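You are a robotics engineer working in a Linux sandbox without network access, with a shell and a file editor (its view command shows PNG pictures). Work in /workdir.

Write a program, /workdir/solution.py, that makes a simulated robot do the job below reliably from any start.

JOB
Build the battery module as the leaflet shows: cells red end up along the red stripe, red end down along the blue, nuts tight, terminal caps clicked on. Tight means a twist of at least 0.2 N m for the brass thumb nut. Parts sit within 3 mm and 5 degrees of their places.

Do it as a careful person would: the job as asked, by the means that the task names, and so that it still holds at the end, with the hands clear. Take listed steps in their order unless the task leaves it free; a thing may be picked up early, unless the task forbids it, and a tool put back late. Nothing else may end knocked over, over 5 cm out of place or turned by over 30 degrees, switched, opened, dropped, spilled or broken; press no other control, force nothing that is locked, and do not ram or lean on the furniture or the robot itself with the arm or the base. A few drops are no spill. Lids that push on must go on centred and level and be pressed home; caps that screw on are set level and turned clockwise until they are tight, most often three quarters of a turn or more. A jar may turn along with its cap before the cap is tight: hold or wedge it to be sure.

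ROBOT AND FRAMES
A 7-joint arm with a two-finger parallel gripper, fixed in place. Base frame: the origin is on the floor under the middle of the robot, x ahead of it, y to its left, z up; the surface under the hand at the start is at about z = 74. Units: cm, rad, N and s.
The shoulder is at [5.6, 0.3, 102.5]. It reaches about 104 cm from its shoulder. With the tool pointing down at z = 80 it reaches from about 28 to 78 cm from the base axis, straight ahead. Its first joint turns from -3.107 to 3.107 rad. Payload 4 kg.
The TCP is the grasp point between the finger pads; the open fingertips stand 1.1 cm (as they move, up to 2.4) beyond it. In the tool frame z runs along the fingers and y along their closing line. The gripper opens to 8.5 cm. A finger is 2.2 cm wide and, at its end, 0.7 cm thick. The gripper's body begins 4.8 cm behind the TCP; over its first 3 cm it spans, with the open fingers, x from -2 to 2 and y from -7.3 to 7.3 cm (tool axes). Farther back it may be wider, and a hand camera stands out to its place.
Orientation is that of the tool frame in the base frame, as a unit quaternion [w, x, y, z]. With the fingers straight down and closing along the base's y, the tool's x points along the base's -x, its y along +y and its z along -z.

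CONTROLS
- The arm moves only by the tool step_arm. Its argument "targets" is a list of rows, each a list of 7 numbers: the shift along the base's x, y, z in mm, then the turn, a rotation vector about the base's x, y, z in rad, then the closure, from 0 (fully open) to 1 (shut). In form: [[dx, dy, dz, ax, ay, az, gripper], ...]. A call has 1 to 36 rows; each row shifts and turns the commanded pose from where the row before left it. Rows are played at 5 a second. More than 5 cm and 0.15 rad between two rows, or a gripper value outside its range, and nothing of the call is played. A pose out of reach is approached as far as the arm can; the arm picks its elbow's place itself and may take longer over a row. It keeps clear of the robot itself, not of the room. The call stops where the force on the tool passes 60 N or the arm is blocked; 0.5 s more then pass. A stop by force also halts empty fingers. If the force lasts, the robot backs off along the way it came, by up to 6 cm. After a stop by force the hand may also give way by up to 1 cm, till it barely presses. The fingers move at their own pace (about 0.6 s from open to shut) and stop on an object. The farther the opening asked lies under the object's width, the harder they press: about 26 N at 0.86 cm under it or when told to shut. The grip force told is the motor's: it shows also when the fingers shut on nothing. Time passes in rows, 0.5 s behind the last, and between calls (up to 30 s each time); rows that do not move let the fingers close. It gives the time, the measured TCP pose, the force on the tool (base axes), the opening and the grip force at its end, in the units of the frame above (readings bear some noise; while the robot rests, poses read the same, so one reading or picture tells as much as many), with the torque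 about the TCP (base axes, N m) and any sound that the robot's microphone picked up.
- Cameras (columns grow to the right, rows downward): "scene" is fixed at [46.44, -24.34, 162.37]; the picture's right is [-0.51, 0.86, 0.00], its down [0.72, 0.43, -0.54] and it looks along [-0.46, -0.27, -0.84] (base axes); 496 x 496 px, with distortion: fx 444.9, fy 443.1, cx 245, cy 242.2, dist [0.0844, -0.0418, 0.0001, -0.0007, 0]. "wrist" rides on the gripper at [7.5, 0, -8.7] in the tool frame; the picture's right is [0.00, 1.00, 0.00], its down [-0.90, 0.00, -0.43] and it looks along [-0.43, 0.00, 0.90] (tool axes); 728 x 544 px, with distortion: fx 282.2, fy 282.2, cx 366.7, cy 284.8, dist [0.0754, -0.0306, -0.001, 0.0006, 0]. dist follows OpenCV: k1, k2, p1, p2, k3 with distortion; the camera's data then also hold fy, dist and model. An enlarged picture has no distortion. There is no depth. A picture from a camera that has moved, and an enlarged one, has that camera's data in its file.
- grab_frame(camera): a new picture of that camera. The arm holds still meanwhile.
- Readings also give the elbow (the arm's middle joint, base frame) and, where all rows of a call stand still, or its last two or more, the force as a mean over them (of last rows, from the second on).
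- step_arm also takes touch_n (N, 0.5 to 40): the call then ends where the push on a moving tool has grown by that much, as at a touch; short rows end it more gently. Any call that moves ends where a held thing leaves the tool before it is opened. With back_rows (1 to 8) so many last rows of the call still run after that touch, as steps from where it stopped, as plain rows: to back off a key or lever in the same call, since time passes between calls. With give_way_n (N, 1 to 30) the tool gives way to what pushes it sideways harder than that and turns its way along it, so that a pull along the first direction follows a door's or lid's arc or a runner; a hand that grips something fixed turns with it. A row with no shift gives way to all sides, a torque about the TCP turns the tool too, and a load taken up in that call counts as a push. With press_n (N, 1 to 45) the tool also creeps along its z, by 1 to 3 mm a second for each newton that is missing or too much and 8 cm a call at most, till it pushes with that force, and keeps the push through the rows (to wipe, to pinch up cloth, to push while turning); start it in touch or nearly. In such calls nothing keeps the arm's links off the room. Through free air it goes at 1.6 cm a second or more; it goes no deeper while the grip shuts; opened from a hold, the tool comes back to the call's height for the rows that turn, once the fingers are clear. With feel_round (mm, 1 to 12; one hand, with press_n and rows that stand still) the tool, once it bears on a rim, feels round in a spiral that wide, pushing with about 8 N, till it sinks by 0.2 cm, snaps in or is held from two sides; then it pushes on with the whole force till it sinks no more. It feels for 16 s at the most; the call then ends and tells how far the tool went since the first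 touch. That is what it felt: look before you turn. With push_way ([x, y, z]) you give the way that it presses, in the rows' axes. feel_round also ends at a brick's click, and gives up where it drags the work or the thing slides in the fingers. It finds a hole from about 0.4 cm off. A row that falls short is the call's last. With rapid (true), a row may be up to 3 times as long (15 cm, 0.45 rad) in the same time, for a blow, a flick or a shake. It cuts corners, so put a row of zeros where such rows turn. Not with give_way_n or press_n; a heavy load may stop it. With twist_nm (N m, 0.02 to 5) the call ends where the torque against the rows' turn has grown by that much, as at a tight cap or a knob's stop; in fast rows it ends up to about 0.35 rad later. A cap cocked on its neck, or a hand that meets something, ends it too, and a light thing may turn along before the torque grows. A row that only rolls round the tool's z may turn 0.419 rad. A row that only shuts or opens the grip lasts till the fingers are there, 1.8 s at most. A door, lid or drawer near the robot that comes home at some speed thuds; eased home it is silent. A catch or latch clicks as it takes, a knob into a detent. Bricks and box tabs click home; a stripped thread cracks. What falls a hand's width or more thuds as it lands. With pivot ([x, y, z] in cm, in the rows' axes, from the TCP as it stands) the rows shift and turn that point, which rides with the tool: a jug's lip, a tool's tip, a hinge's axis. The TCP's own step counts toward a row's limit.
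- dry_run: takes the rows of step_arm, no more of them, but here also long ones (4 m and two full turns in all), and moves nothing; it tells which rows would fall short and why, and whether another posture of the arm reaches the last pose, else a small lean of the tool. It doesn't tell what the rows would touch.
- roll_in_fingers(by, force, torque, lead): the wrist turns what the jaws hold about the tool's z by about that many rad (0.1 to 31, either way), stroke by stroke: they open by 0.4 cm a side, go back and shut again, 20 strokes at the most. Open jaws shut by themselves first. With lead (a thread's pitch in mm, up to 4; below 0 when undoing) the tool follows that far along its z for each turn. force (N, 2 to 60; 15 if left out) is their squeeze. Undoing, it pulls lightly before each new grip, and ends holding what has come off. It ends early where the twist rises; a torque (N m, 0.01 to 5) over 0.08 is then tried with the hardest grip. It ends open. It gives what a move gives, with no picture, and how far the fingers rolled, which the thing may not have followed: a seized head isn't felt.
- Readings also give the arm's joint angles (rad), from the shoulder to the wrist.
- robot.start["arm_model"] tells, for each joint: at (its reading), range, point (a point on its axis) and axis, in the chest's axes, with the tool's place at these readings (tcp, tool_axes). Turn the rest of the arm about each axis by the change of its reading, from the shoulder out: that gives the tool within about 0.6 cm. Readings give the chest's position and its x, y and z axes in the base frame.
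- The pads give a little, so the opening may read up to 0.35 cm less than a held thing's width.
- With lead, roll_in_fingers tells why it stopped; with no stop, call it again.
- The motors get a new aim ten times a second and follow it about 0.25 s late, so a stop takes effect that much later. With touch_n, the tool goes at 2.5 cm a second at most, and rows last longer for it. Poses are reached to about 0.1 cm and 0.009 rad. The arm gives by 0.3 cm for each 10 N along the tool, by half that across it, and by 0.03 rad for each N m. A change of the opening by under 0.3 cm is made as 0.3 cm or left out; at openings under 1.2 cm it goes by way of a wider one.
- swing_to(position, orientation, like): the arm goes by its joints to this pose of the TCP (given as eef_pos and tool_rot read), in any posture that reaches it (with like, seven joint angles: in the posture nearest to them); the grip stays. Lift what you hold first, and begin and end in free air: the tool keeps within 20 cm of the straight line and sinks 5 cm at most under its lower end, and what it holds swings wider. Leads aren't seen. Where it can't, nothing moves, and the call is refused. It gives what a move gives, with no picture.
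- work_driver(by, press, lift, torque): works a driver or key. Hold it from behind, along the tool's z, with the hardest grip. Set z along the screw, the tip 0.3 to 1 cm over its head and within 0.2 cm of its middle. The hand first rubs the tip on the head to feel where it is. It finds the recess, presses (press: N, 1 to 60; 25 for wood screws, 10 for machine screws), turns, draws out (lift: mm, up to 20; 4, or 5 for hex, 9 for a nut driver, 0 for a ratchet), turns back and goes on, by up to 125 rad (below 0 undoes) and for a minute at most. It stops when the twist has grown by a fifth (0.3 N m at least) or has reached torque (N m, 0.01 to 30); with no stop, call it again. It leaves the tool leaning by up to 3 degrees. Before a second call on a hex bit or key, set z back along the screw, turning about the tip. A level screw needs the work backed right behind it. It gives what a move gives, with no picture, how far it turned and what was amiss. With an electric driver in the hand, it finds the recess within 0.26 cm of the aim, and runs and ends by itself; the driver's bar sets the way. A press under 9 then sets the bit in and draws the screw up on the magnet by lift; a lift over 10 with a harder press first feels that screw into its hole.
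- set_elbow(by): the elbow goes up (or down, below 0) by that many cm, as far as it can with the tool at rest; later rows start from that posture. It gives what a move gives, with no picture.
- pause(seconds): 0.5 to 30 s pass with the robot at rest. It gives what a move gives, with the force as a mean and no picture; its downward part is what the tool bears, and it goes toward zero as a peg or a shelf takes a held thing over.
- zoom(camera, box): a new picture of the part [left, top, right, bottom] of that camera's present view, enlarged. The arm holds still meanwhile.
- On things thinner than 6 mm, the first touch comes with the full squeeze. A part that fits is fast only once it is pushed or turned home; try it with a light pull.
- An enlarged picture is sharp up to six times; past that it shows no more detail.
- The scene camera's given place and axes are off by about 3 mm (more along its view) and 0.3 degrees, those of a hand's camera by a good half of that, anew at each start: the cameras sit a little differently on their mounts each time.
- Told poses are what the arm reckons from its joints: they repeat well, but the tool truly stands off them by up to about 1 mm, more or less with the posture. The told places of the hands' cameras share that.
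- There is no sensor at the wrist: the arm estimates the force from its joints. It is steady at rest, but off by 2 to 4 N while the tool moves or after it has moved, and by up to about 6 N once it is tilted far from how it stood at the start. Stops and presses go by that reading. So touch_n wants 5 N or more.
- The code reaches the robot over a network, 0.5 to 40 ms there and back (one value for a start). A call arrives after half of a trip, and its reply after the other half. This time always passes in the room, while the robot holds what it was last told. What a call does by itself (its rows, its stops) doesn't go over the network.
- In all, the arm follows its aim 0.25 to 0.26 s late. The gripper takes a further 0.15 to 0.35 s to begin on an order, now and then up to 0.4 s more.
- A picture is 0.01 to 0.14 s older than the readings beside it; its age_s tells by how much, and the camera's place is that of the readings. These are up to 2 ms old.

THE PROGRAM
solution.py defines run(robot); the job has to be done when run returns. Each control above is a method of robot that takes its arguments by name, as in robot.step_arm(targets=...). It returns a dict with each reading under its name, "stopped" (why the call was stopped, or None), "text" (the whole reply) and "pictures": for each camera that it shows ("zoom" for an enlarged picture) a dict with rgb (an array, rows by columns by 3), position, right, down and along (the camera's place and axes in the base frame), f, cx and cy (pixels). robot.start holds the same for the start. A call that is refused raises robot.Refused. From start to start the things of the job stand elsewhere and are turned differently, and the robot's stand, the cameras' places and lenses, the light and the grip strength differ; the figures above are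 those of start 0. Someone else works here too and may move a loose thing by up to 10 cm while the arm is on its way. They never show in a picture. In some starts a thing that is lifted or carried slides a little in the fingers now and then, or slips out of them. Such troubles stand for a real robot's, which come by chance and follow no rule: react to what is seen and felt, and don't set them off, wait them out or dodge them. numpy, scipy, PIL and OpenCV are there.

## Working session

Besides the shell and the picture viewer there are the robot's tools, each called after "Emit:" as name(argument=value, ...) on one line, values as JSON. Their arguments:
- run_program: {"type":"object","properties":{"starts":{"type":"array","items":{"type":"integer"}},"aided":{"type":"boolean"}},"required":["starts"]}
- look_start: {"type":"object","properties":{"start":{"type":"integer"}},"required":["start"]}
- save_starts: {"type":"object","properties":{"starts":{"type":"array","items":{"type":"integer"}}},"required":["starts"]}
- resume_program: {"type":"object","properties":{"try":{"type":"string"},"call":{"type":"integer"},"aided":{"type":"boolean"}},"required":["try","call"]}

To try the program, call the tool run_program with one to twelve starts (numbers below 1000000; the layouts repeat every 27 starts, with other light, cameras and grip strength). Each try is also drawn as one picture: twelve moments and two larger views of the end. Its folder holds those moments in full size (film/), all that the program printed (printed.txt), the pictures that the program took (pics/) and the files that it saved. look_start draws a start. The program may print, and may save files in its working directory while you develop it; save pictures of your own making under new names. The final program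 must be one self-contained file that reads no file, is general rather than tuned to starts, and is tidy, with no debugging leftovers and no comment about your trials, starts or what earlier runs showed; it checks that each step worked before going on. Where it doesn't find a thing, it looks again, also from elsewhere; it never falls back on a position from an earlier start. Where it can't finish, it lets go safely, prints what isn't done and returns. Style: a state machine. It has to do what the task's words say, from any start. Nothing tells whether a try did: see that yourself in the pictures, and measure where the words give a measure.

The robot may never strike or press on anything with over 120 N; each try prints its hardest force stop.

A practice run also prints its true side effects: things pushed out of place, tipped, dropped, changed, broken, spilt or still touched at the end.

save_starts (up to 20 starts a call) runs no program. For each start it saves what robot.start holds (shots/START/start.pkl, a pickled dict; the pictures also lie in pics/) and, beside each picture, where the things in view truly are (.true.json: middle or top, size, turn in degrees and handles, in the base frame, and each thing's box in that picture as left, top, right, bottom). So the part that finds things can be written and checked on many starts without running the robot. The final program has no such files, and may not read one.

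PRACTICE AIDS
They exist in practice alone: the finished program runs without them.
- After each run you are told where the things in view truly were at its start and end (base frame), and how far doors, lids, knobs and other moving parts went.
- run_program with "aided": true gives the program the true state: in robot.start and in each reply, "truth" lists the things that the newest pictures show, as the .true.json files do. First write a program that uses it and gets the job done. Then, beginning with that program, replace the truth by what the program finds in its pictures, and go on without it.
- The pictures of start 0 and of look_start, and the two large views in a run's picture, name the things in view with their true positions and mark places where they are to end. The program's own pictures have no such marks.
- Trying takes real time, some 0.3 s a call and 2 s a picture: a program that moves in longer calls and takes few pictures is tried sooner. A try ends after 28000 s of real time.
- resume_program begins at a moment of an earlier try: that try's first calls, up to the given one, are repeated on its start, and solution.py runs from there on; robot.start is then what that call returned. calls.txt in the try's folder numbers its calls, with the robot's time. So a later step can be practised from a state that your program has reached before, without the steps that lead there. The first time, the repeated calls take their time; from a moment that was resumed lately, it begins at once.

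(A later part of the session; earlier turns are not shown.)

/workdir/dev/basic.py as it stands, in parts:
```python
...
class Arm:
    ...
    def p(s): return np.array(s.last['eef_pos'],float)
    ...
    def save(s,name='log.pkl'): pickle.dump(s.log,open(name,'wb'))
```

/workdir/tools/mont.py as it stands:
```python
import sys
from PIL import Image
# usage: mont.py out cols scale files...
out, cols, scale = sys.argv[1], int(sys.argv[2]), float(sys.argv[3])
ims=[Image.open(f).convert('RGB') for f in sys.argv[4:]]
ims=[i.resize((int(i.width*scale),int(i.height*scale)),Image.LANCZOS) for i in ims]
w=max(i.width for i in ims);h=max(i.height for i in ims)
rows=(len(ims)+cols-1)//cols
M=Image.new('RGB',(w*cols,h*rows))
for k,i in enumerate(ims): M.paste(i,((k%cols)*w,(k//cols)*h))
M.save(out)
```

Emit:
run_program(starts=[0,2,3,7,9,10], aided=true)

```text
start 0: the program ran to its end; ended at 37 s after 34 calls; force stops 0; side effects: none; picture: runs/008_start0/film.png
truly, at the start (base frame, cm): module base middle [4.5, -67.5, 79.0], turned 171.0 degrees; cooling plate middle [6.6, -32.9, 75.3], turned 136.0 degrees; upper cell frame middle [-28.4, -57.6, 76.6], turned 14.0 degrees; clamp plate middle [-22.8, -67.8, 75.6], turned -170.0 degrees; round battery cell middle [32.5, -59.8, 77.6], turned -163.0 degrees; round battery cell middle [29.1, -60.8, 77.6], turned -163.0 degrees; round battery cell middle [25.7, -61.9, 77.6], turned -163.0 degrees; round battery cell middle [20.0, -48.4, 77.2], turned -67.0 degrees; round battery cell middle [33.9, -64.4, 77.6], turned -163.0 degrees; round battery cell middle [30.5, -65.4, 77.6], turned -163.0 degrees; round battery cell middle [27.0, -66.5, 77.6], turned -163.0 degrees; round battery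 cell middle [23.6, -67.5, 77.6], turned -163.0 degrees; nickel bus bar middle [-1.5, -41.9, 75.3], turned 6.0 degrees; copper bus bar middle [-12.9, -54.7, 75.3], turned -89.0 degrees; red terminal cap middle [-15.7, -29.3, 74.8], turned 151.0 degrees; black terminal cap middle [7.9, -51.7, 74.8], turned 145.0 degrees
truly, at the end (base frame, cm): module base middle [4.5, -67.5, 79.0], turned 171.0 degrees; cooling plate middle [6.6, -32.9, 75.3], turned 136.0 degrees; clamp plate middle [-22.8, -67.8, 75.6], turned -170.0 degrees; round battery cell middle [32.5, -59.8, 77.6], turned -163.0 degrees; round battery cell middle [29.1, -60.8, 77.6], turned -163.0 degrees; round battery cell middle [25.7, -61.9, 77.6], turned -163.0 degrees; round battery cell middle [20.0, -48.4, 77.2], turned -67.0 degrees; round battery cell middle [33.9, -64.4, 77.6], turned -163.0 degrees; round battery cell middle [30.5, -65.4, 77.6], turned -163.0 degrees; round battery cell middle [27.0, -66.5, 77.6], turned -163.0 degrees; round battery cell middle [23.6, -67.5, 77.6], turned -163.0 degrees; nickel bus bar middle [-1.5, -41.9, 75.3], turned 6.0 degrees; copper bus bar middle [-12.9, -54.7, 75.3], turned -89.0 degrees; red terminal cap middle [-15.7, -29.3, 74.8], turned 151.0 degrees; black terminal cap middle [7.9, -51.7, 74.8], turned 145.0 degrees; brass thumb nut middle [3.1, -51.6, 74.7], turned 159.0 degrees
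[-2.185, 0.014, -0.115, 1.836, 0.0, 0.845, 0.002] [-14.94 -38.73 108.01] 3.4
[5] t=6.2 stop=None real=2.0
[9] t=8.1 stop=None real=1.6
[11] t=10.4 stop=None real=1.8
[13] t=11.5 stop=None real=4.1
[15] t=14.5 stop=None real=2.7
[17] t=17.4 stop=None real=1.9
[19] t=19.5 stop=None real=1.4
[21] t=22.4 stop=None real=2.4
[23] t=23.8 stop=None real=1.0
[25] t=25.4 stop=None real=1.2
[27] t=27.9 stop=None real=2.0
[29] t=32.6 stop=None real=4.6
[30] t=33.9 stop=None real=1.3
[32] t=35.9 stop=None real=1.8
[34] t=36.6 stop=None real=0.9

start 2: the program ran to its end; ended at 29 s after 27 calls; force stops 0; side effects: none; picture: runs/008_start2/film.png
truly, at the start (base frame, cm): module base middle [45.2, -59.0, 79.0], turned 153.0 degrees; cooling plate middle [62.1, -39.8, 75.3], turned -14.0 degrees; upper cell frame middle [30.0, -70.1, 76.8], turned -143.0 degrees; clamp plate middle [35.7, -77.7, 75.6], turned -143.0 degrees; round battery cell middle [55.5, -21.6, 77.6], turned -116.0 degrees; round battery cell middle [53.9, -24.9, 77.6], turned -116.0 degrees; round battery cell middle [52.4, -28.1, 77.6], turned -116.0 degrees; round battery cell middle [28.2, -39.8, 77.2], turned 66.0 degrees; round battery cell middle [59.8, -23.7, 77.6], turned -116.0 degrees; round battery cell middle [58.3, -27.0, 77.6], turned -116.0 degrees; round battery cell middle [56.7, -30.2, 77.6], turned -116.0 degrees; round battery cell middle [55.2, -33.5, 77.6], turned -116.0 degrees; nickel bus bar middle [21.9, -33.9, 75.3], turned 173.0 degrees; copper bus bar middle [24.5, -58.3, 75.3], turned -152.0 degrees; red terminal cap middle [11.3, -73.7, 74.8], turned -152.0 degrees; black terminal cap middle [33.1, -45.9, 74.8], turned -116.0 degrees
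truly, at the end (base frame, cm): module base middle [45.2, -59.0, 79.0], turned 153.0 degrees; cooling plate middle [62.1, -39.8, 75.3], turned -14.0 degrees; upper cell frame middle [30.0, -70.1, 76.8], turned -143.0 degrees; clamp plate middle [35.7, -77.7, 75.6], turned -143.0 degrees; round battery cell middle [55.5, -21.6, 77.6], turned -116.0 degrees; round battery cell middle [53.9, -24.9, 77.6], turned -116.0 degrees; round battery cell middle [52.4, -28.1, 77.6], turned -116.0 degrees; round battery cell middle [28.2, -39.8, 77.2], turned 66.0 degrees; round battery cell middle [59.8, -23.7, 77.6], turned -116.0 degrees; round battery cell middle [58.3, -27.0, 77.6], turned -116.0 degrees; round battery cell middle [56.7, -30.2, 77.6], turned -116.0 degrees; round battery cell middle [55.2, -33.5, 77.6], turned -116.0 degrees; nickel bus bar middle [21.9, -33.9, 75.3], turned 173.0 degrees; copper bus bar middle [24.5, -58.3, 75.3], turned -152.0 degrees; red terminal cap middle [11.3, -73.7, 74.8], turned -152.0 degrees; black terminal cap middle [33.1, -45.9, 74.8], turned -116.0 degrees
[-1.56, 0.01, -0.014, 1.84, 0.002, 0.846, -0.003] [  7.17 -43.97 107.95] 5.8
[5] t=8.7 stop=None real=2.4
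[9] t=11.0 stop=None real=2.0
[11] t=13.0 stop=None real=1.7
[13] t=15.5 stop=None real=2.1
[15] t=17.6 stop=None real=1.7
[17] t=19.1 stop=None real=1.3
[19] t=20.1 stop=None real=0.9
[21] t=22.5 stop=None real=2.3
[23] t=23.5 stop=None real=1.1
[25] t=26.1 stop=None real=2.4
[27] t=28.6 stop=None real=5.9

start 3: the program ran to its end; ended at 33 s after 27 calls; force stops 0; side effects: none; picture: runs/008_start3/film.png
truly, at the start (base frame, cm): module base middle [48.4, -46.5, 79.0], turned 42.0 degrees; cooling plate middle [58.0, -50.6, 75.3], turned 35.0 degrees; upper cell frame middle [11.0, -51.8, 75.6], turned -46.0 degrees; clamp plate middle [32.8, -73.7, 75.6], turned -143.0 degrees; round battery cell middle [69.3, -27.3, 77.6], turned -121.0 degrees; round battery cell middle [67.5, -30.4, 77.6], turned -121.0 degrees; round battery cell middle [65.6, -33.5, 77.6], turned -121.0 degrees; round battery cell middle [46.8, -26.3, 77.2], turned -150.0 degrees; round battery cell middle [73.4, -29.7, 77.6], turned -121.0 degrees; round battery cell middle [71.6, -32.8, 77.6], turned -121.0 degrees; round battery cell middle [69.8, -35.9, 77.6], turned -121.0 degrees; round battery cell middle [68.0, -39.0, 77.6], turned -121.0 degrees; nickel bus bar middle [25.2, -36.8, 75.3], turned 49.0 degrees; copper bus bar middle [28.0, -44.5, 75.3], turned 35.0 degrees; red terminal cap middle [34.8, -46.4, 74.8], turned 60.0 degrees; black terminal cap middle [40.4, -42.5, 74.8], turned -79.0 degrees
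truly, at the end (base frame, cm): module base middle [48.4, -46.5, 79.0], turned 42.0 degrees; cooling plate middle [58.0, -50.6, 75.3], turned 35.0 degrees; upper cell frame middle [11.0, -51.8, 75.6], turned -46.0 degrees; clamp plate middle [32.8, -73.7, 75.6], turned -143.0 degrees; round battery cell middle [69.3, -27.3, 77.6], turned -121.0 degrees; round battery cell middle [67.5, -30.4, 77.6], turned -121.0 degrees; round battery cell middle [65.6, -33.5, 77.6], turned -121.0 degrees; round battery cell middle [46.8, -26.3, 77.2], turned -150.0 degrees; round battery cell middle [73.4, -29.7, 77.6], turned -121.0 degrees; round battery cell middle [71.6, -32.8, 77.6], turned -121.0 degrees; round battery cell middle [69.8, -35.9, 77.6], turned -121.0 degrees; round battery cell middle [68.0, -39.0, 77.6], turned -121.0 degrees; nickel bus bar middle [25.2, -36.8, 75.3], turned 49.0 degrees; copper bus bar middle [28.0, -44.5, 75.3], turned 35.0 degrees; brass thumb nut middle [33.2, -36.0, 74.7], turned -19.0 degrees; brass thumb nut middle [14.2, -46.5, 74.7], turned -155.0 degrees
[-0.777, 0.0, 0.276, 1.852, 0.0, 0.841, 0.003] [ 27.91 -38.14 107.95] 8.8
[5] t=11.2 stop=None real=1.9
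[9] t=13.0 stop=None real=1.6
[11] t=14.7 stop=None real=1.3
[13] t=16.3 stop=None real=1.3
[15] t=18.6 stop=None real=1.6
[17] t=20.7 stop=None real=1.8
[19] t=22.6 stop=None real=1.9
[21] t=26.0 stop=None real=3.0
[23] t=27.7 stop=None real=1.4
[25] t=30.0 stop=None real=1.6
[27] t=33.4 stop=None real=2.8

start 7: the program ran to its end; ended at 31 s after 27 calls; force stops 0; side effects: none; picture: runs/008_start7/film.png
truly, at the start (base frame, cm): module base middle [65.3, -14.7, 79.0], turned -161.0 degrees; cooling plate middle [54.9, 7.7, 75.3], turned 89.0 degrees; upper cell frame middle [59.8, -40.8, 76.6], turned 55.0 degrees; clamp plate middle [72.1, -36.3, 75.6], turned -86.0 degrees; round battery cell middle [64.5, 22.2, 77.6], turned -114.0 degrees; round battery cell middle [63.0, 18.9, 77.6], turned -114.0 degrees; round battery cell middle [61.5, 15.6, 77.6], turned -114.0 degrees; round battery cell middle [50.2, 10.7, 77.2], turned 38.0 degrees; round battery cell middle [68.8, 20.2, 77.6], turned -114.0 degrees; round battery cell middle [67.4, 16.9, 77.6], turned -114.0 degrees; round battery cell middle [65.9, 13.6, 77.6], turned -114.0 degrees; round battery cell middle [64.4, 10.3, 77.6], turned -114.0 degrees; nickel bus bar middle [43.0, -44.1, 75.3], turned 47.0 degrees; copper bus bar middle [44.2, -5.1, 75.3], turned -67.0 degrees; red terminal cap middle [60.8, -26.7, 74.8], turned -97.0 degrees; black terminal cap middle [41.2, -13.5, 74.8], turned 153.0 degrees
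truly, at the end (base frame, cm): module base middle [65.3, -14.7, 79.0], turned -161.0 degrees; cooling plate middle [54.9, 7.7, 75.3], turned 89.0 degrees; upper cell frame middle [59.8, -40.8, 76.6], turned 55.0 degrees; clamp plate middle [72.1, -36.3, 75.6], turned -86.0 degrees; round battery cell middle [64.5, 22.2, 77.6], turned -114.0 degrees; round battery cell middle [63.0, 18.9, 77.6], turned -114.0 degrees; round battery cell middle [61.5, 15.6, 77.6], turned -114.0 degrees; round battery cell middle [50.2, 10.7, 77.2], turned 38.0 degrees; round battery cell middle [68.8, 20.2, 77.6], turned -114.0 degrees; round battery cell middle [67.4, 16.9, 77.6], turned -114.0 degrees; round battery cell middle [65.9, 13.6, 77.6], turned -114.0 degrees; round battery cell middle [64.4, 10.3, 77.6], turned -114.0 degrees; nickel bus bar middle [43.0, -44.1, 75.3], turned 47.0 degrees; copper bus bar middle [44.2, -5.1, 75.3], turned -67.0 degrees; red terminal cap middle [60.8, -26.7, 74.8], turned -97.0 degrees; black terminal cap middle [41.2, -13.5, 74.8], turned 153.0 degrees
[-0.276, 0.005, 0.188, 1.845, 0.002, 0.843, 0.0] [ 45.43 -19.58 107.97] 7.6
[5] t=9.8 stop=None real=1.5
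[9] t=11.6 stop=None real=1.6
[11] t=13.3 stop=None real=1.1
[13] t=15.0 stop=None real=1.2
[15] t=17.8 stop=None real=1.8
[17] t=21.9 stop=None real=3.3
[19] t=23.7 stop=None real=1.7
[21] t=25.4 stop=None real=1.1
[23] t=27.0 stop=None real=1.1
[25] t=28.1 stop=None real=1.3
[27] t=30.8 stop=None real=2.1

start 9: the program ran to its end; ended at 28 s after 27 calls; force stops 0; side effects: none; picture: runs/008_start9/film.png
truly, at the start (base frame, cm): module base middle [0.2, -62.3, 79.0], turned 144.0 degrees; cooling plate middle [23.9, -67.1, 75.3], turned -6.0 degrees; upper cell frame middle [-27.2, -53.1, 75.6], turned 130.0 degrees; clamp plate middle [-21.6, -70.4, 75.6], turned -177.0 degrees; round battery cell middle [26.4, -54.2, 77.6], turned -180.0 degrees; round battery cell middle [19.6, -43.3, 77.2], turned -55.0 degrees; round battery cell middle [19.2, -54.3, 77.6], turned -180.0 degrees; round battery cell middle [-0.6, -40.0, 77.2], turned -83.0 degrees; round battery cell middle [26.4, -59.0, 77.6], turned -180.0 degrees; round battery cell middle [22.8, -59.0, 77.6], turned -180.0 degrees; round battery cell middle [19.2, -59.1, 77.6], turned -180.0 degrees; round battery cell middle [15.6, -59.1, 77.6], turned -180.0 degrees; nickel bus bar middle [5.6, -34.7, 75.3], turned -17.0 degrees; copper bus bar middle [-1.9, -49.7, 75.3], turned 178.0 degrees; red terminal cap middle [-14.9, -33.3, 74.8], turned -73.0 degrees; black terminal cap middle [-28.9, -41.4, 74.8], turned -74.0 degrees
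truly, at the end (base frame, cm): module base middle [0.2, -62.3, 79.0], turned 144.0 degrees; upper cell frame middle [-27.2, -53.1, 75.6], turned 130.0 degrees; clamp plate middle [-21.6, -70.4, 75.6], turned -177.0 degrees; round battery cell middle [26.4, -54.2, 77.6], turned -180.0 degrees; round battery cell middle [19.6, -43.3, 77.2], turned -55.0 degrees; round battery cell middle [19.2, -54.3, 77.6], turned -180.0 degrees; round battery cell middle [-0.6, -40.0, 77.2], turned -83.0 degrees; nickel bus bar middle [5.6, -34.7, 75.3], turned -17.0 degrees; copper bus bar middle [-1.9, -49.7, 75.3], turned 178.0 degrees; red terminal cap middle [-14.9, -33.3, 74.8], turned -73.0 degrees; black terminal cap middle [-28.9, -41.4, 74.8], turned -74.0 degrees; brass thumb nut middle [9.5, -47.3, 74.7], turned 61.0 degrees; brass thumb nut middle [-10.0, -39.1, 74.7], turned -126.0 degrees; plate rest middle [-21.9, -65.4, 74.6], turned -177.0 degrees
[-1.705, 0.003, 0.084, 1.85, 0.005, 0.836, -0.005] [ -3.53 -42.92 107.98] 6.2
[5] t=8.4 stop=None real=2.1
[9] t=10.0 stop=None real=1.7
[11] t=12.1 stop=None real=1.7
[13] t=14.2 stop=None real=1.5
[15] t=16.0 stop=None real=1.6
[17] t=17.4 stop=None real=1.7
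[19] t=18.6 stop=None real=0.9
[21] t=20.7 stop=None real=1.7
[23] t=22.8 stop=None real=2.2
[25] t=25.2 stop=None real=1.9
[27] t=27.6 stop=None real=4.9

start 10: the program ran to its end; ended at 35 s after 27 calls; force stops 0; side effects: none; picture: runs/008_start10/film.png
truly, at the start (base frame, cm): module base middle [44.0, -60.0, 79.0], turned 78.0 degrees; cooling plate middle [73.6, -37.4, 75.3], turned 124.0 degrees; upper cell frame middle [18.6, -72.9, 76.3], turned -113.0 degrees; clamp plate middle [30.6, -82.7, 75.6], turned -126.0 degrees; round battery cell middle [61.0, -37.6, 77.6], turned -156.0 degrees; round battery cell middle [57.7, -39.1, 77.6], turned -156.0 degrees; round battery cell middle [54.4, -40.6, 77.6], turned -156.0 degrees; round battery cell middle [35.7, -40.0, 77.2], turned -180.0 degrees; round battery cell middle [62.9, -42.0, 77.6], turned -156.0 degrees; round battery cell middle [59.7, -43.4, 77.6], turned -156.0 degrees; round battery cell middle [56.4, -44.9, 77.6], turned -156.0 degrees; round battery cell middle [53.1, -46.4, 77.6], turned -156.0 degrees; nickel bus bar middle [3.8, -67.5, 75.3], turned 0.0 degrees; copper bus bar middle [8.9, -56.4, 75.3], turned -173.0 degrees; red terminal cap middle [21.9, -42.1, 74.8], turned -29.0 degrees; black terminal cap middle [36.4, -45.8, 74.8], turned -147.0 degrees
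truly, at the end (base frame, cm): module base middle [44.0, -60.0, 79.0], turned 78.0 degrees; cooling plate middle [73.6, -37.4, 75.3], turned 124.0 degrees; upper cell frame middle [18.6, -72.9, 76.3], turned -113.0 degrees; clamp plate middle [30.6, -82.7, 75.6], turned -126.0 degrees; round battery cell middle [61.0, -37.6, 77.6], turned -156.0 degrees; round battery cell middle [57.7, -39.1, 77.6], turned -156.0 degrees; round battery cell middle [54.4, -40.6, 77.6], turned -156.0 degrees; round battery cell middle [35.7, -40.0, 77.2], turned -180.0 degrees; round battery cell middle [62.9, -42.0, 77.6], turned -156.0 degrees; round battery cell middle [59.7, -43.4, 77.6], turned -156.0 degrees; round battery cell middle [56.4, -44.9, 77.6], turned -156.0 degrees; round battery cell middle [53.1, -46.4, 77.6], turned -156.0 degrees; nickel bus bar middle [3.8, -67.5, 75.3], turned 0.0 degrees; copper bus bar middle [8.9, -56.4, 75.3], turned -173.0 degrees; red terminal cap middle [21.9, -42.1, 74.8], turned -29.0 degrees; black terminal cap middle [36.4, -45.8, 74.8], turned -147.0 degrees
[-1.597, 0.01, -0.068, 1.841, 0.003, 0.843, -0.003] [  7.91 -43.93 107.94] 5.8
[5] t=8.7 stop=None real=2.1
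[9] t=11.8 stop=None real=2.0
[11] t=13.5 stop=None real=1.6
[13] t=16.9 stop=None real=2.9
[15] t=20.0 stop=None real=2.6
[17] t=22.1 stop=None real=1.5
[19] t=24.6 stop=None real=1.8
[21] t=27.4 stop=None real=2.2
[23] t=28.7 stop=None real=1.1
[25] t=32.0 stop=None real=2.2
[27] t=34.6 stop=None real=1.9
```

```bash
cd /workdir; ls -d runs/008*; for d in runs/008*; do stat -c '%y %n' $d/pics/000_scene.png $d/log.pkl; head -1 $d/printed.txt; done
```

```text
runs/008_start0
runs/008_start10
runs/008_start2
runs/008_start3
runs/008_start7
runs/008_start9
1970-01-01 00:00:00.000000000 +0000 runs/008_start0/pics/000_scene.png
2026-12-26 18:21:39.806472309 +0000 runs/008_start0/log.pkl
[-2.185, 0.014, -0.115, 1.836, 0.0, 0.845, 0.002] [-14.94 -38.73 108.01] 3.4
1970-01-01 00:00:00.000000000 +0000 runs/008_start10/pics/000_scene.png
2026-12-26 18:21:07.534471130 +0000 runs/008_start10/log.pkl
[-1.597, 0.01, -0.068, 1.841, 0.003, 0.843, -0.003] [  7.91 -43.93 107.94] 5.8
1970-01-01 00:00:00.000000000 +0000 runs/008_start2/pics/000_scene.png
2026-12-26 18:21:02.236759405 +0000 runs/008_start2/log.pkl
[-1.56, 0.01, -0.014, 1.84, 0.002, 0.846, -0.003] [  7.17 -43.97 107.95] 5.8
1970-01-01 00:00:00.000000000 +0000 runs/008_start3/pics/000_scene.png
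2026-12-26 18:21:05.382471051 +0000 runs/008_start3/log.pkl
[-0.777, 0.0, 0.276, 1.852, 0.0, 0.841, 0.003] [ 27.91 -38.14 107.95] 8.8
1970-01-01 00:00:00.000000000 +0000 runs/008_start7/pics/000_scene.png
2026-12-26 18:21:29.922471948 +0000 runs/008_start7/log.pkl
[-0.276, 0.005, 0.188, 1.845, 0.002, 0.843, 0.0] [ 45.43 -19.58 107.97] 7.6
1970-01-01 00:00:00.000000000 +0000 runs/008_start9/pics/000_scene.png
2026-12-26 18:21:02.202470935 +0000 runs/008_start9/log.pkl
[-1.705, 0.003, 0.084, 1.85, 0.005, 0.836, -0.005] [ -3.53 -42.92 107.98] 6.2
```

```bash
cd /workdir; python3 - <<'EOF'
import pickle
from PIL import Image
for s in (0,2,3,7,9,10):
    L=pickle.load(open(f'runs/008_start{s}/log.pkl','rb'))
    for i,l in enumerate(L): Image.fromarray(l['pic']['rgb']).save(f'out/c{s}_{i:02d}.png')
    print(s,[l['tag'][:6] for l in L])
EOF
python3 tools/mont.py out/a.png 3 0.8 out/c{0,3,10}_01.png out/c{0,3,10}_03.png ;  python3 tools/mont.py out/b.png 3 1 $(ls out/c0_*.png | tail -3)
```

```text
0 ['scene0', 'sv', 'svz', 'sv', 'svz', 'scene', 'round ', 'round ', 'black ', 'coolin', 'module', 'nickel', 'copper', 'clamp ', 'upper ', 'red te', 'grip', 'grip', 'grip']
2 ['scene0', 'sv', 'svz', 'sv', 'svz', 'scene', 'round ', 'coolin', 'module', 'black ', 'round ', 'nickel', 'clamp ', 'upper ', 'copper', 'red te']
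3 ['scene0', 'sv', 'svz', 'sv', 'svz', 'scene', 'round ', 'round ', 'coolin', 'module', 'black ', 'red te', 'nickel', 'copper', 'clamp ', 'upper ']
7 ['scene0', 'sv', 'svz', 'sv', 'svz', 'scene', 'round ', 'round ', 'coolin', 'copper', 'module', 'black ', 'red te', 'clamp ', 'upper ', 'nickel']
9 ['scene0', 'sv', 'svz', 'sv', 'svz', 'scene', 'round ', 'coolin', 'nickel', 'module', 'copper', 'round ', 'clamp ', 'upper ', 'red te', 'black ']
10 ['scene0', 'sv', 'svz', 'sv', 'svz', 'scene', 'coolin', 'round ', 'round ', 'black ', 'module', 'red te', 'clamp ', 'upper ', 'copper', 'nickel']
```

View /workdir/out/a.png

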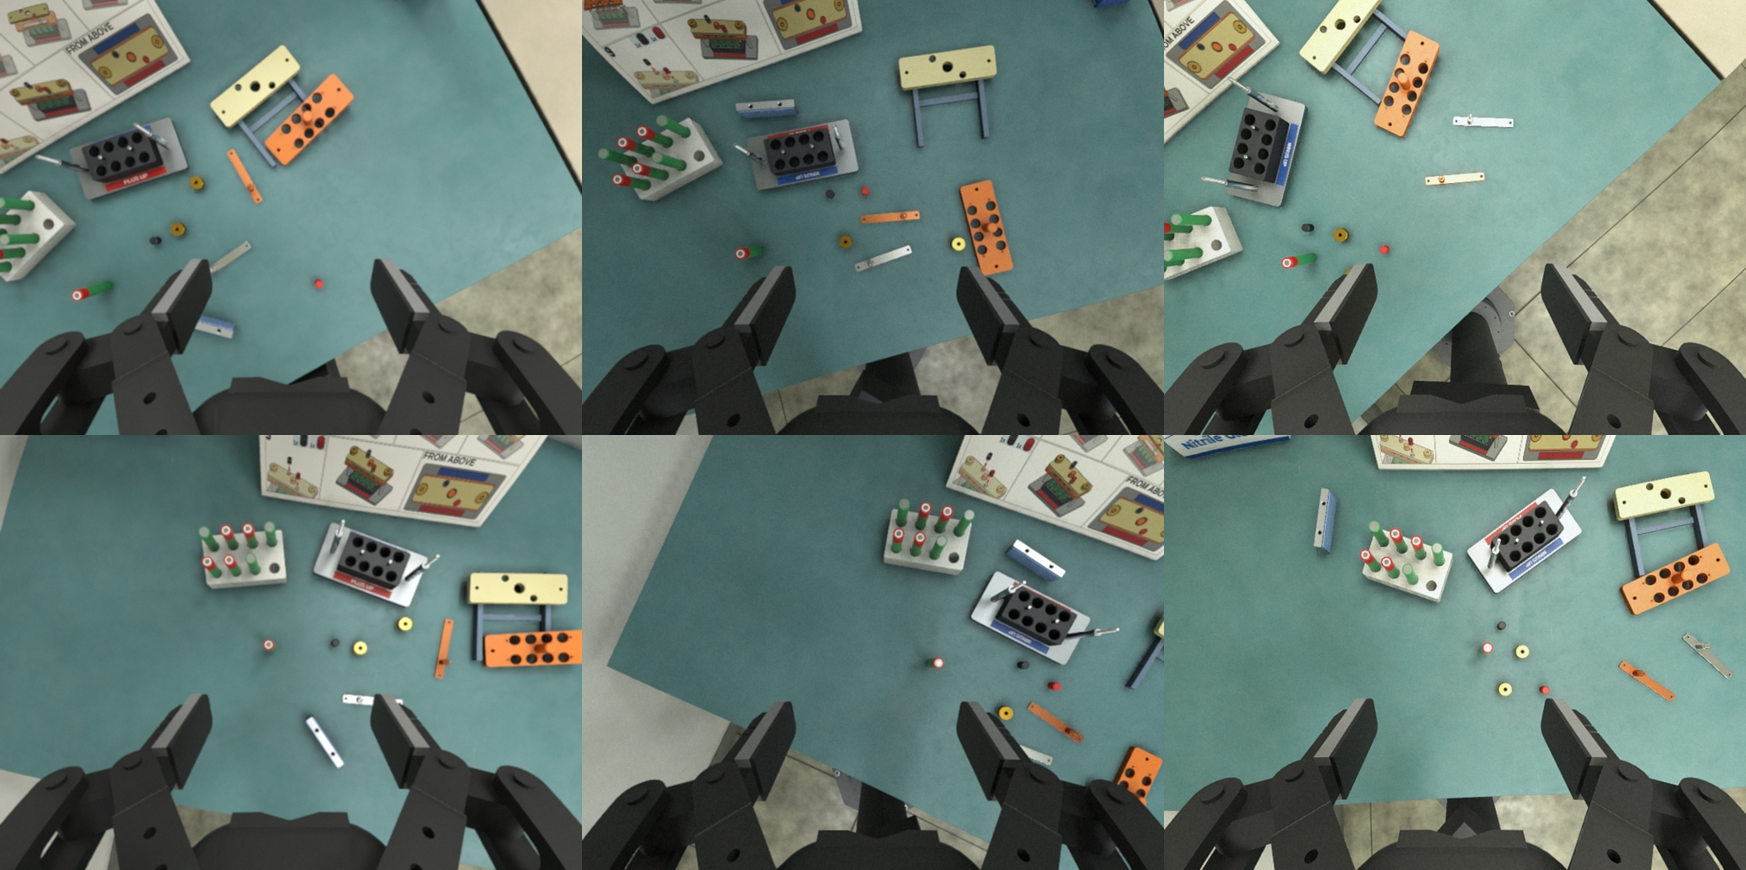

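View /workdir/out/b.png

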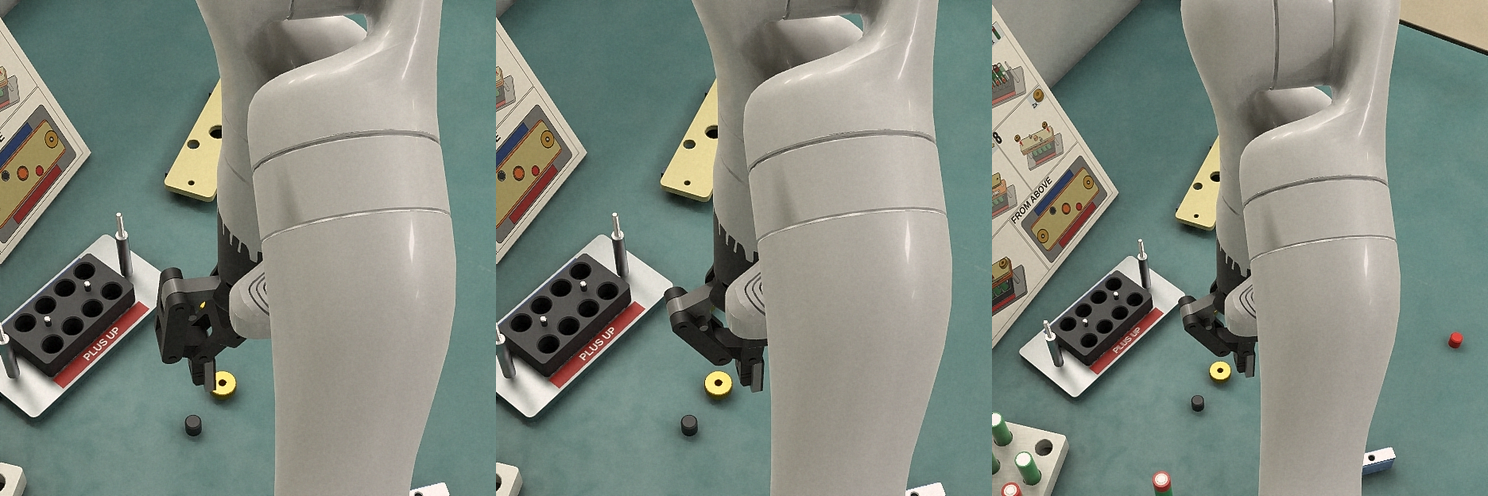

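```bash
cd /workdir; cat > /tmp/a.py <<'EOF'
import pickle, numpy as np, cv2
from scipy.spatial.transform import Rotation as Rot
def proj(p,P):
    R=np.array([p['right'],p['down'],p['along']]).T
    q=(P-p['position'])@R; x=q[...,0]/q[...,2]; y=q[...,1]/q[...,2]
    k=p.get('dist',[0]*5); r=x*x+y*y; s=1+k[0]*r+k[1]*r*r
    return p['f']*x*s+p['cx'], p.get('fy',p['f'])*y*s+p['cy']
def rect(p,pos,R,fn,a,b,s):
    A,B=np.meshgrid(np.arange(*a,1/s),np.arange(*b,1/s))
    u,v=proj(p,fn(A,B)@R.T+pos)
    im=cv2.remap(p['rgb'],u.astype('f'),v.astype('f'),cv2.INTER_CUBIC)
    im=(255*(im/255)**0.7).astype(np.uint8)
    st=1 if s>30 else 2
    for x in range(a[0],a[1],st): cv2.line(im,(int((x-a[0])*s),0),(int((x-a[0])*s),999),(255,255,0) if x else (255,0,0),1); cv2.putText(im,str(x),(int((x-a[0])*s)+2,12),0,.35,(255,0,0))
    for y in range(b[0],b[1],st): cv2.line(im,(0,int((y-b[0])*s)),(999,int((y-b[0])*s)),(255,255,0) if y else (255,0,0),1); cv2.putText(im,str(y),(2,int((y-b[0])*s)+12),0,.35,(255,0,0))
    return im
L=pickle.load(open('runs/005_start12/log.pkl','rb'))
l=L[1]
a=rect(l['pic'],l['p'],l['R'],lambda A,B:np.stack([0*A+1.1,A,B],-1),(-7,7),(-9,3),48)
ims=[a]
for s,plane in((12,'xz'),(7,'xz'),(4,'yz')):
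    d=pickle.load(open(f'shots/{s}/start.pkl','rb')); q=d['tool_rot']; R=Rot.from_quat([*q[1:],q[0]]).as_matrix()
    fn=(lambda A,B:np.stack([A,0*A,B],-1)) if plane=='xz' else (lambda A,B:np.stack([0*A,A,B],-1))
    ims.append(rect(d['pictures']['scene'],np.array(d['eef_pos']),R,fn,(-8,14) if plane=='xz' else (-10,10),(-28,4),18))
cv2.imwrite('out/a.png',np.hstack(ims)[...,::-1])
EOF
python3 /tmp/a.py
```

```text
(no output)
```

View /workdir/out/a.png

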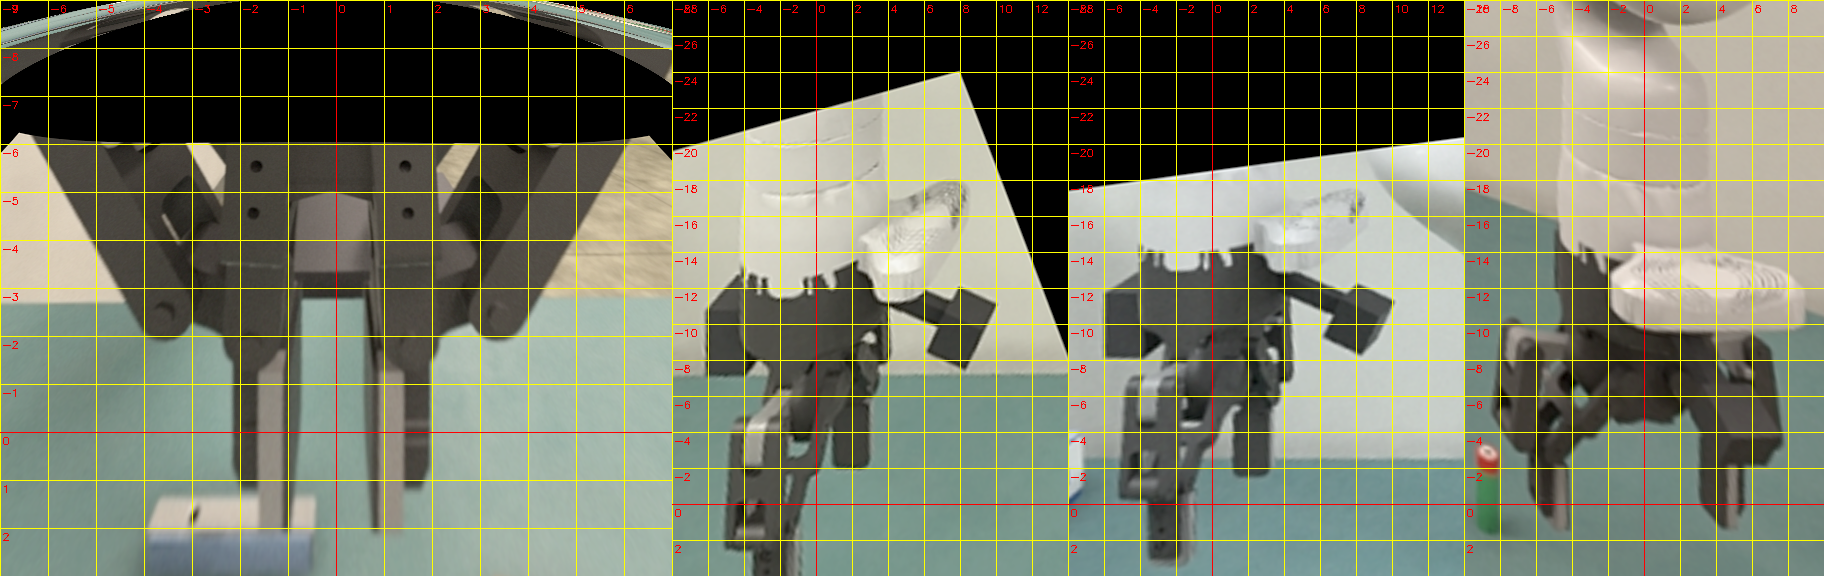

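```bash
cd /workdir
cat > /tmp/a.py <<'EOF'
import pickle, numpy as np, cv2, json, glob
def proj(p,P):
    R=np.array([p['right'],p['down'],p['along']]).T
    q=(P-p['position'])@R; x=q[...,0]/q[...,2]; y=q[...,1]/q[...,2]
    k=p.get('dist',[0]*5); r=x*x+y*y; s=1+k[0]*r+k[1]*r*r
    return p['f']*x*s+p['cx'], p.get('fy',p['f'])*y*s+p['cy']
pics=[]
for s in list(range(14))+list(range(27,41)):
    d=pickle.load(open(f'shots/{s}/start.pkl','rb')); t=json.load(open(f'shots/{s}/pics/000_scene.true.json'))['things']
    pics+=[(d['pictures']['wrist'],t,True),(d['pictures']['scene'],t,False)]
for s in (0,2,3,7,9,10):
    L=pickle.load(open(f'runs/008_start{s}/log.pkl','rb'))
    pics+=[(l['pic'],L[0]['all'],l['tag']=='sv') for l in L[1:16]]
S={'module base':[('block',[(0,0,3.6),(5.3,0,3.6)]),('red',[(4.5,-4.3,1.2),(-4.5,-4.3,1.2)]),('blue',[(4.5,4.3,1.2),(-4.5,4.3,1.2)]),('plate',[(8.8,4,1.2),(-8.8,-4,1.2)])],'cooling plate':[('cool',[(0,0,2.6),(4,0,2.6)])],'upper cell frame':[('orange',[(6.5,1.5,-.7),(-6.5,-1.5,-.7)])],'clamp plate':[('clamp',[(5,0,2),(-5,0,2)])],'nickel bus bar':[('ni',[(0,0,.3),(-2,0,.3)])],'copper bus bar':[('cu',[(0,0,.3),(2,0,.3)])],'red terminal cap':[('rcap',[(0,0,1.4)])],'black terminal cap':[('bcap',[(0,0,1.4)])],'round battery cell':[('green',[(0,0,3.7)])]}
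out={}
for p,T,fing in pics:
    im=p['rgb'].astype(np.float32)+6
    lg=np.log(im); a=lg[...,0]-lg[...,1]; b=lg[...,2]-lg[...,1]
    m=(a<-0.08)&(b>-0.25)&(b<0.15)&(im[...,1]>50)
    if m.mean()<0.1: print('few table',m.mean())
    ref=np.array([np.median(a[m]),np.median(b[m]),np.median(lg[...,1][m])])
    out.setdefault('ref',[]).append([ref[0],ref[1],np.exp(ref[2])])
    idx=np.random.randint(0,m.sum(),30)
    for i in idx: out.setdefault('table',[]).append([a[m][i],b[m][i],lg[...,1][m][i]-ref[2]])
    for t in T:
        for n,pts in S.get(t['name'],[]):
            c,s=np.cos(np.radians(t['yaw'])),np.sin(np.radians(t['yaw']))
            for x,y,z in pts:
                P=np.array([t['centre'][0]+c*x-s*y,t['centre'][1]+s*x+c*y,74+z if n!='orange' else t['centre'][2]+z])
                u,v=proj(p,P)
                if not(0<=u<im.shape[1]-1 and 0<=v<(300 if fing else im.shape[0]-1)) or (p['f']>400 and p['rgb'].shape[1]==496 and n in('rcap','bcap','ni','cu','red','blue','green','cool')): continue
                u,v=int(round(u)),int(round(v))
                out.setdefault(n,[]).append([a[v,u],b[v,u],lg[v,u,1]-ref[2]])
np.set_printoptions(precision=2,suppress=True,linewidth=200)
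for n,v in out.items():
    v=np.array(v); q=np.percentile(v,[2,10,25,50,75,90,98],axis=0)
    print(f'{n:7s}{len(v):5d} R/G',q[:,0],'B/G',q[:,1],'G',q[:,2])
EOF
python3 /tmp/a.py
```

```text
ref      146 R/G [-0.36 -0.33 -0.3  -0.27 -0.25 -0.23 -0.19] B/G [-0.09 -0.08 -0.06 -0.03 -0.02  0.02  0.03] G [103.7 114.  123.  135.5 147.  162.  181.1]
table   4380 R/G [-0.38 -0.34 -0.31 -0.27 -0.24 -0.2  -0.11] B/G [-0.1  -0.08 -0.06 -0.03 -0.01  0.02  0.03] G [-0.51 -0.2  -0.09  0.    0.07  0.12  0.19]
orange   145 R/G [-0.09  0.29  0.42  0.49  0.52  0.55  0.63] B/G [-0.86 -0.77 -0.69 -0.56 -0.48 -0.42 -0.05] G [-0.05  0.01  0.05  0.09  0.13  0.17  0.21]
clamp    126 R/G [-0.15 -0.03  0.    0.03  0.06  0.08  0.12] B/G [-0.36 -0.34 -0.32 -0.27 -0.24 -0.18 -0.04] G [-0.75  0.41  0.46  0.51  0.54  0.57  0.62]
cu        89 R/G [-0.01  0.01  0.25  0.43  0.48  0.51  0.53] B/G [-0.57 -0.54 -0.5  -0.46 -0.35 -0.16  0.  ] G [-0.48 -0.36 -0.08  0.15  0.36  0.48  0.64]
rcap      34 R/G [0.5  0.76 0.85 0.95 1.09 1.15 1.24] B/G [-0.17 -0.14 -0.13 -0.08 -0.07 -0.03 -0.03] G [-0.93 -0.77 -0.68 -0.49 -0.35 -0.25 -0.09]
block    133 R/G [-0.12 -0.08 -0.05 -0.01  0.01  0.03  0.08] B/G [-0.09 -0.07 -0.05 -0.01  0.01  0.03  0.08] G [-1.8  -0.83 -0.7  -0.44 -0.32 -0.27  0.12]
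plate    141 R/G [-0.34 -0.09 -0.06 -0.02  0.    0.01  0.05] B/G [-0.1  -0.08 -0.05 -0.02  0.    0.03  0.04] G [-0.79 -0.16 -0.02  0.38  0.5   0.61  0.68]
red       69 R/G [-0.09  0.02  0.66  0.82  0.98  1.06  1.11] B/G [-0.16 -0.13 -0.1  -0.07 -0.04 -0.01  0.03] G [-1.23 -0.93 -0.82 -0.68 -0.43 -0.29  0.16]
cool      66 R/G [-0.07 -0.07 -0.03 -0.01  0.    0.01  0.02] B/G [-0.1  -0.08 -0.06 -0.02  0.    0.01  0.03] G [0.18 0.22 0.26 0.44 0.57 0.69 0.86]
green    197 R/G [-0.78 -0.67 -0.58 -0.44  0.07  0.64  1.13] B/G [-0.51 -0.47 -0.42 -0.36 -0.16 -0.05 -0.01] G [-0.88 -0.52 -0.36 -0.21 -0.08  0.24  0.6 ]
ni        79 R/G [-0.08 -0.03 -0.02  0.    0.02  0.03  0.05] B/G [-0.17 -0.11 -0.09 -0.04 -0.    0.    0.02] G [-0.03  0.03  0.16  0.44  0.56  0.63  0.72]
bcap      40 R/G [-0.1  -0.06 -0.04 -0.02  0.    0.02  0.03] B/G [-0.08 -0.08 -0.06 -0.03  0.    0.02  0.04] G [-0.97 -0.89 -0.74 -0.53 -0.36 -0.3  -0.21]
blue      75 R/G [-0.51 -0.4  -0.31 -0.22 -0.04 -0.02  0.02] B/G [-0.06 -0.01  0.04  0.33  0.44  0.51  0.54] G [-1.98 -0.8  -0.46 -0.3  -0.13  0.18  0.54]
```

```bash
cd /workdir; cat > /tmp/a.py <<'EOF'
import sys; sys.path.insert(0,'dev')
from geofit import *
import geofit
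L=pickle.load(open('runs/005_start12/log.pkl','rb'))
V=lambda t:[l for l in L if l['tag']==t]
c=pickle.load(open('out/geo.pkl','rb'))[0]
def proj2(p,P):
    R=np.array([p['right'],p['down'],p['along']]).T
    q=(P-p['position'])@R; x=q[...,0]/q[...,2]; y=q[...,1]/q[...,2]
    k=p.get('dist',[0]*5); r=x*x+y*y; s=1+k[0]*r+k[1]*r*r
    return p['f']*x*s+p['cx'], p.get('fy',p['f'])*y*s+p['cy']
def rectify(p,o,ex,ey,a,b,s,st):
    A,B=np.meshgrid(np.arange(*a,1/s),np.arange(*b,1/s))
    u,v=proj2(p,o+A[...,None]*ex+B[...,None]*ey)
    im=cv2.remap(p['rgb'],u.astype('f'),v.astype('f'),cv2.INTER_CUBIC)
    for x in range(a[0],a[1],st): cv2.line(im,(int((x-a[0])*s),0),(int((x-a[0])*s),999),(255,255,0) if x else (255,0,0),1); cv2.putText(im,str(x),(int((x-a[0])*s)+2,12),0,.35,(255,0,0))
    for y in range(b[0],b[1],st): cv2.line(im,(0,int((y-b[0])*s)),(999,int((y-b[0])*s)),(255,255,0) if y else (255,0,0),1); cv2.putText(im,str(y),(2,int((y-b[0])*s)+12),0,.35,(255,0,0))
    return im
def ax(d): d=np.radians(d); return np.array([np.cos(d),np.sin(d),0]),np.array([-np.sin(d),np.cos(d),0])
ex,ey=ax(-91.4)
ims=[rectify(V('clamp')[0]['pic'],np.array([66.7,-21,75.2]),ex,ey,(-8,8),(-10,10),25,2)]
L9=pickle.load(open('runs/008_start9/log.pkl','rb')); ex,ey=ax(-177)
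ims.append(rectify(L9[2]['pic'],np.array([-21.9,-65.4,75.2]),ex,ey,(-8,8),(-10,10),25,2))
# leaflet: triangulate corners from scene pictures of layout 12
def ray(p,uv):
    K=np.array([[p['f'],0,p['cx']],[0,p['fy'],p['cy']],[0,0,1]]); x=cv2.undistortPoints(np.array([[uv]],float),K,np.array(p['dist']))[0,0]
    return p['position'],np.array([p['right'],p['down'],p['along']]).T@[x[0],x[1],1]
ex,ey=ax(-85); o=np.array([90.5,.9,74])
p=pickle.load(open('shots/39/start.pkl','rb'))['pictures']['scene']
ims.append(rectify(p,o,ex,ey,(-26,26),(-24,26),10,4))
cv2.imwrite('out/a.png',np.hstack(ims)[...,::-1])
EOF
python3 /tmp/a.py
```

```text
(no output)
```

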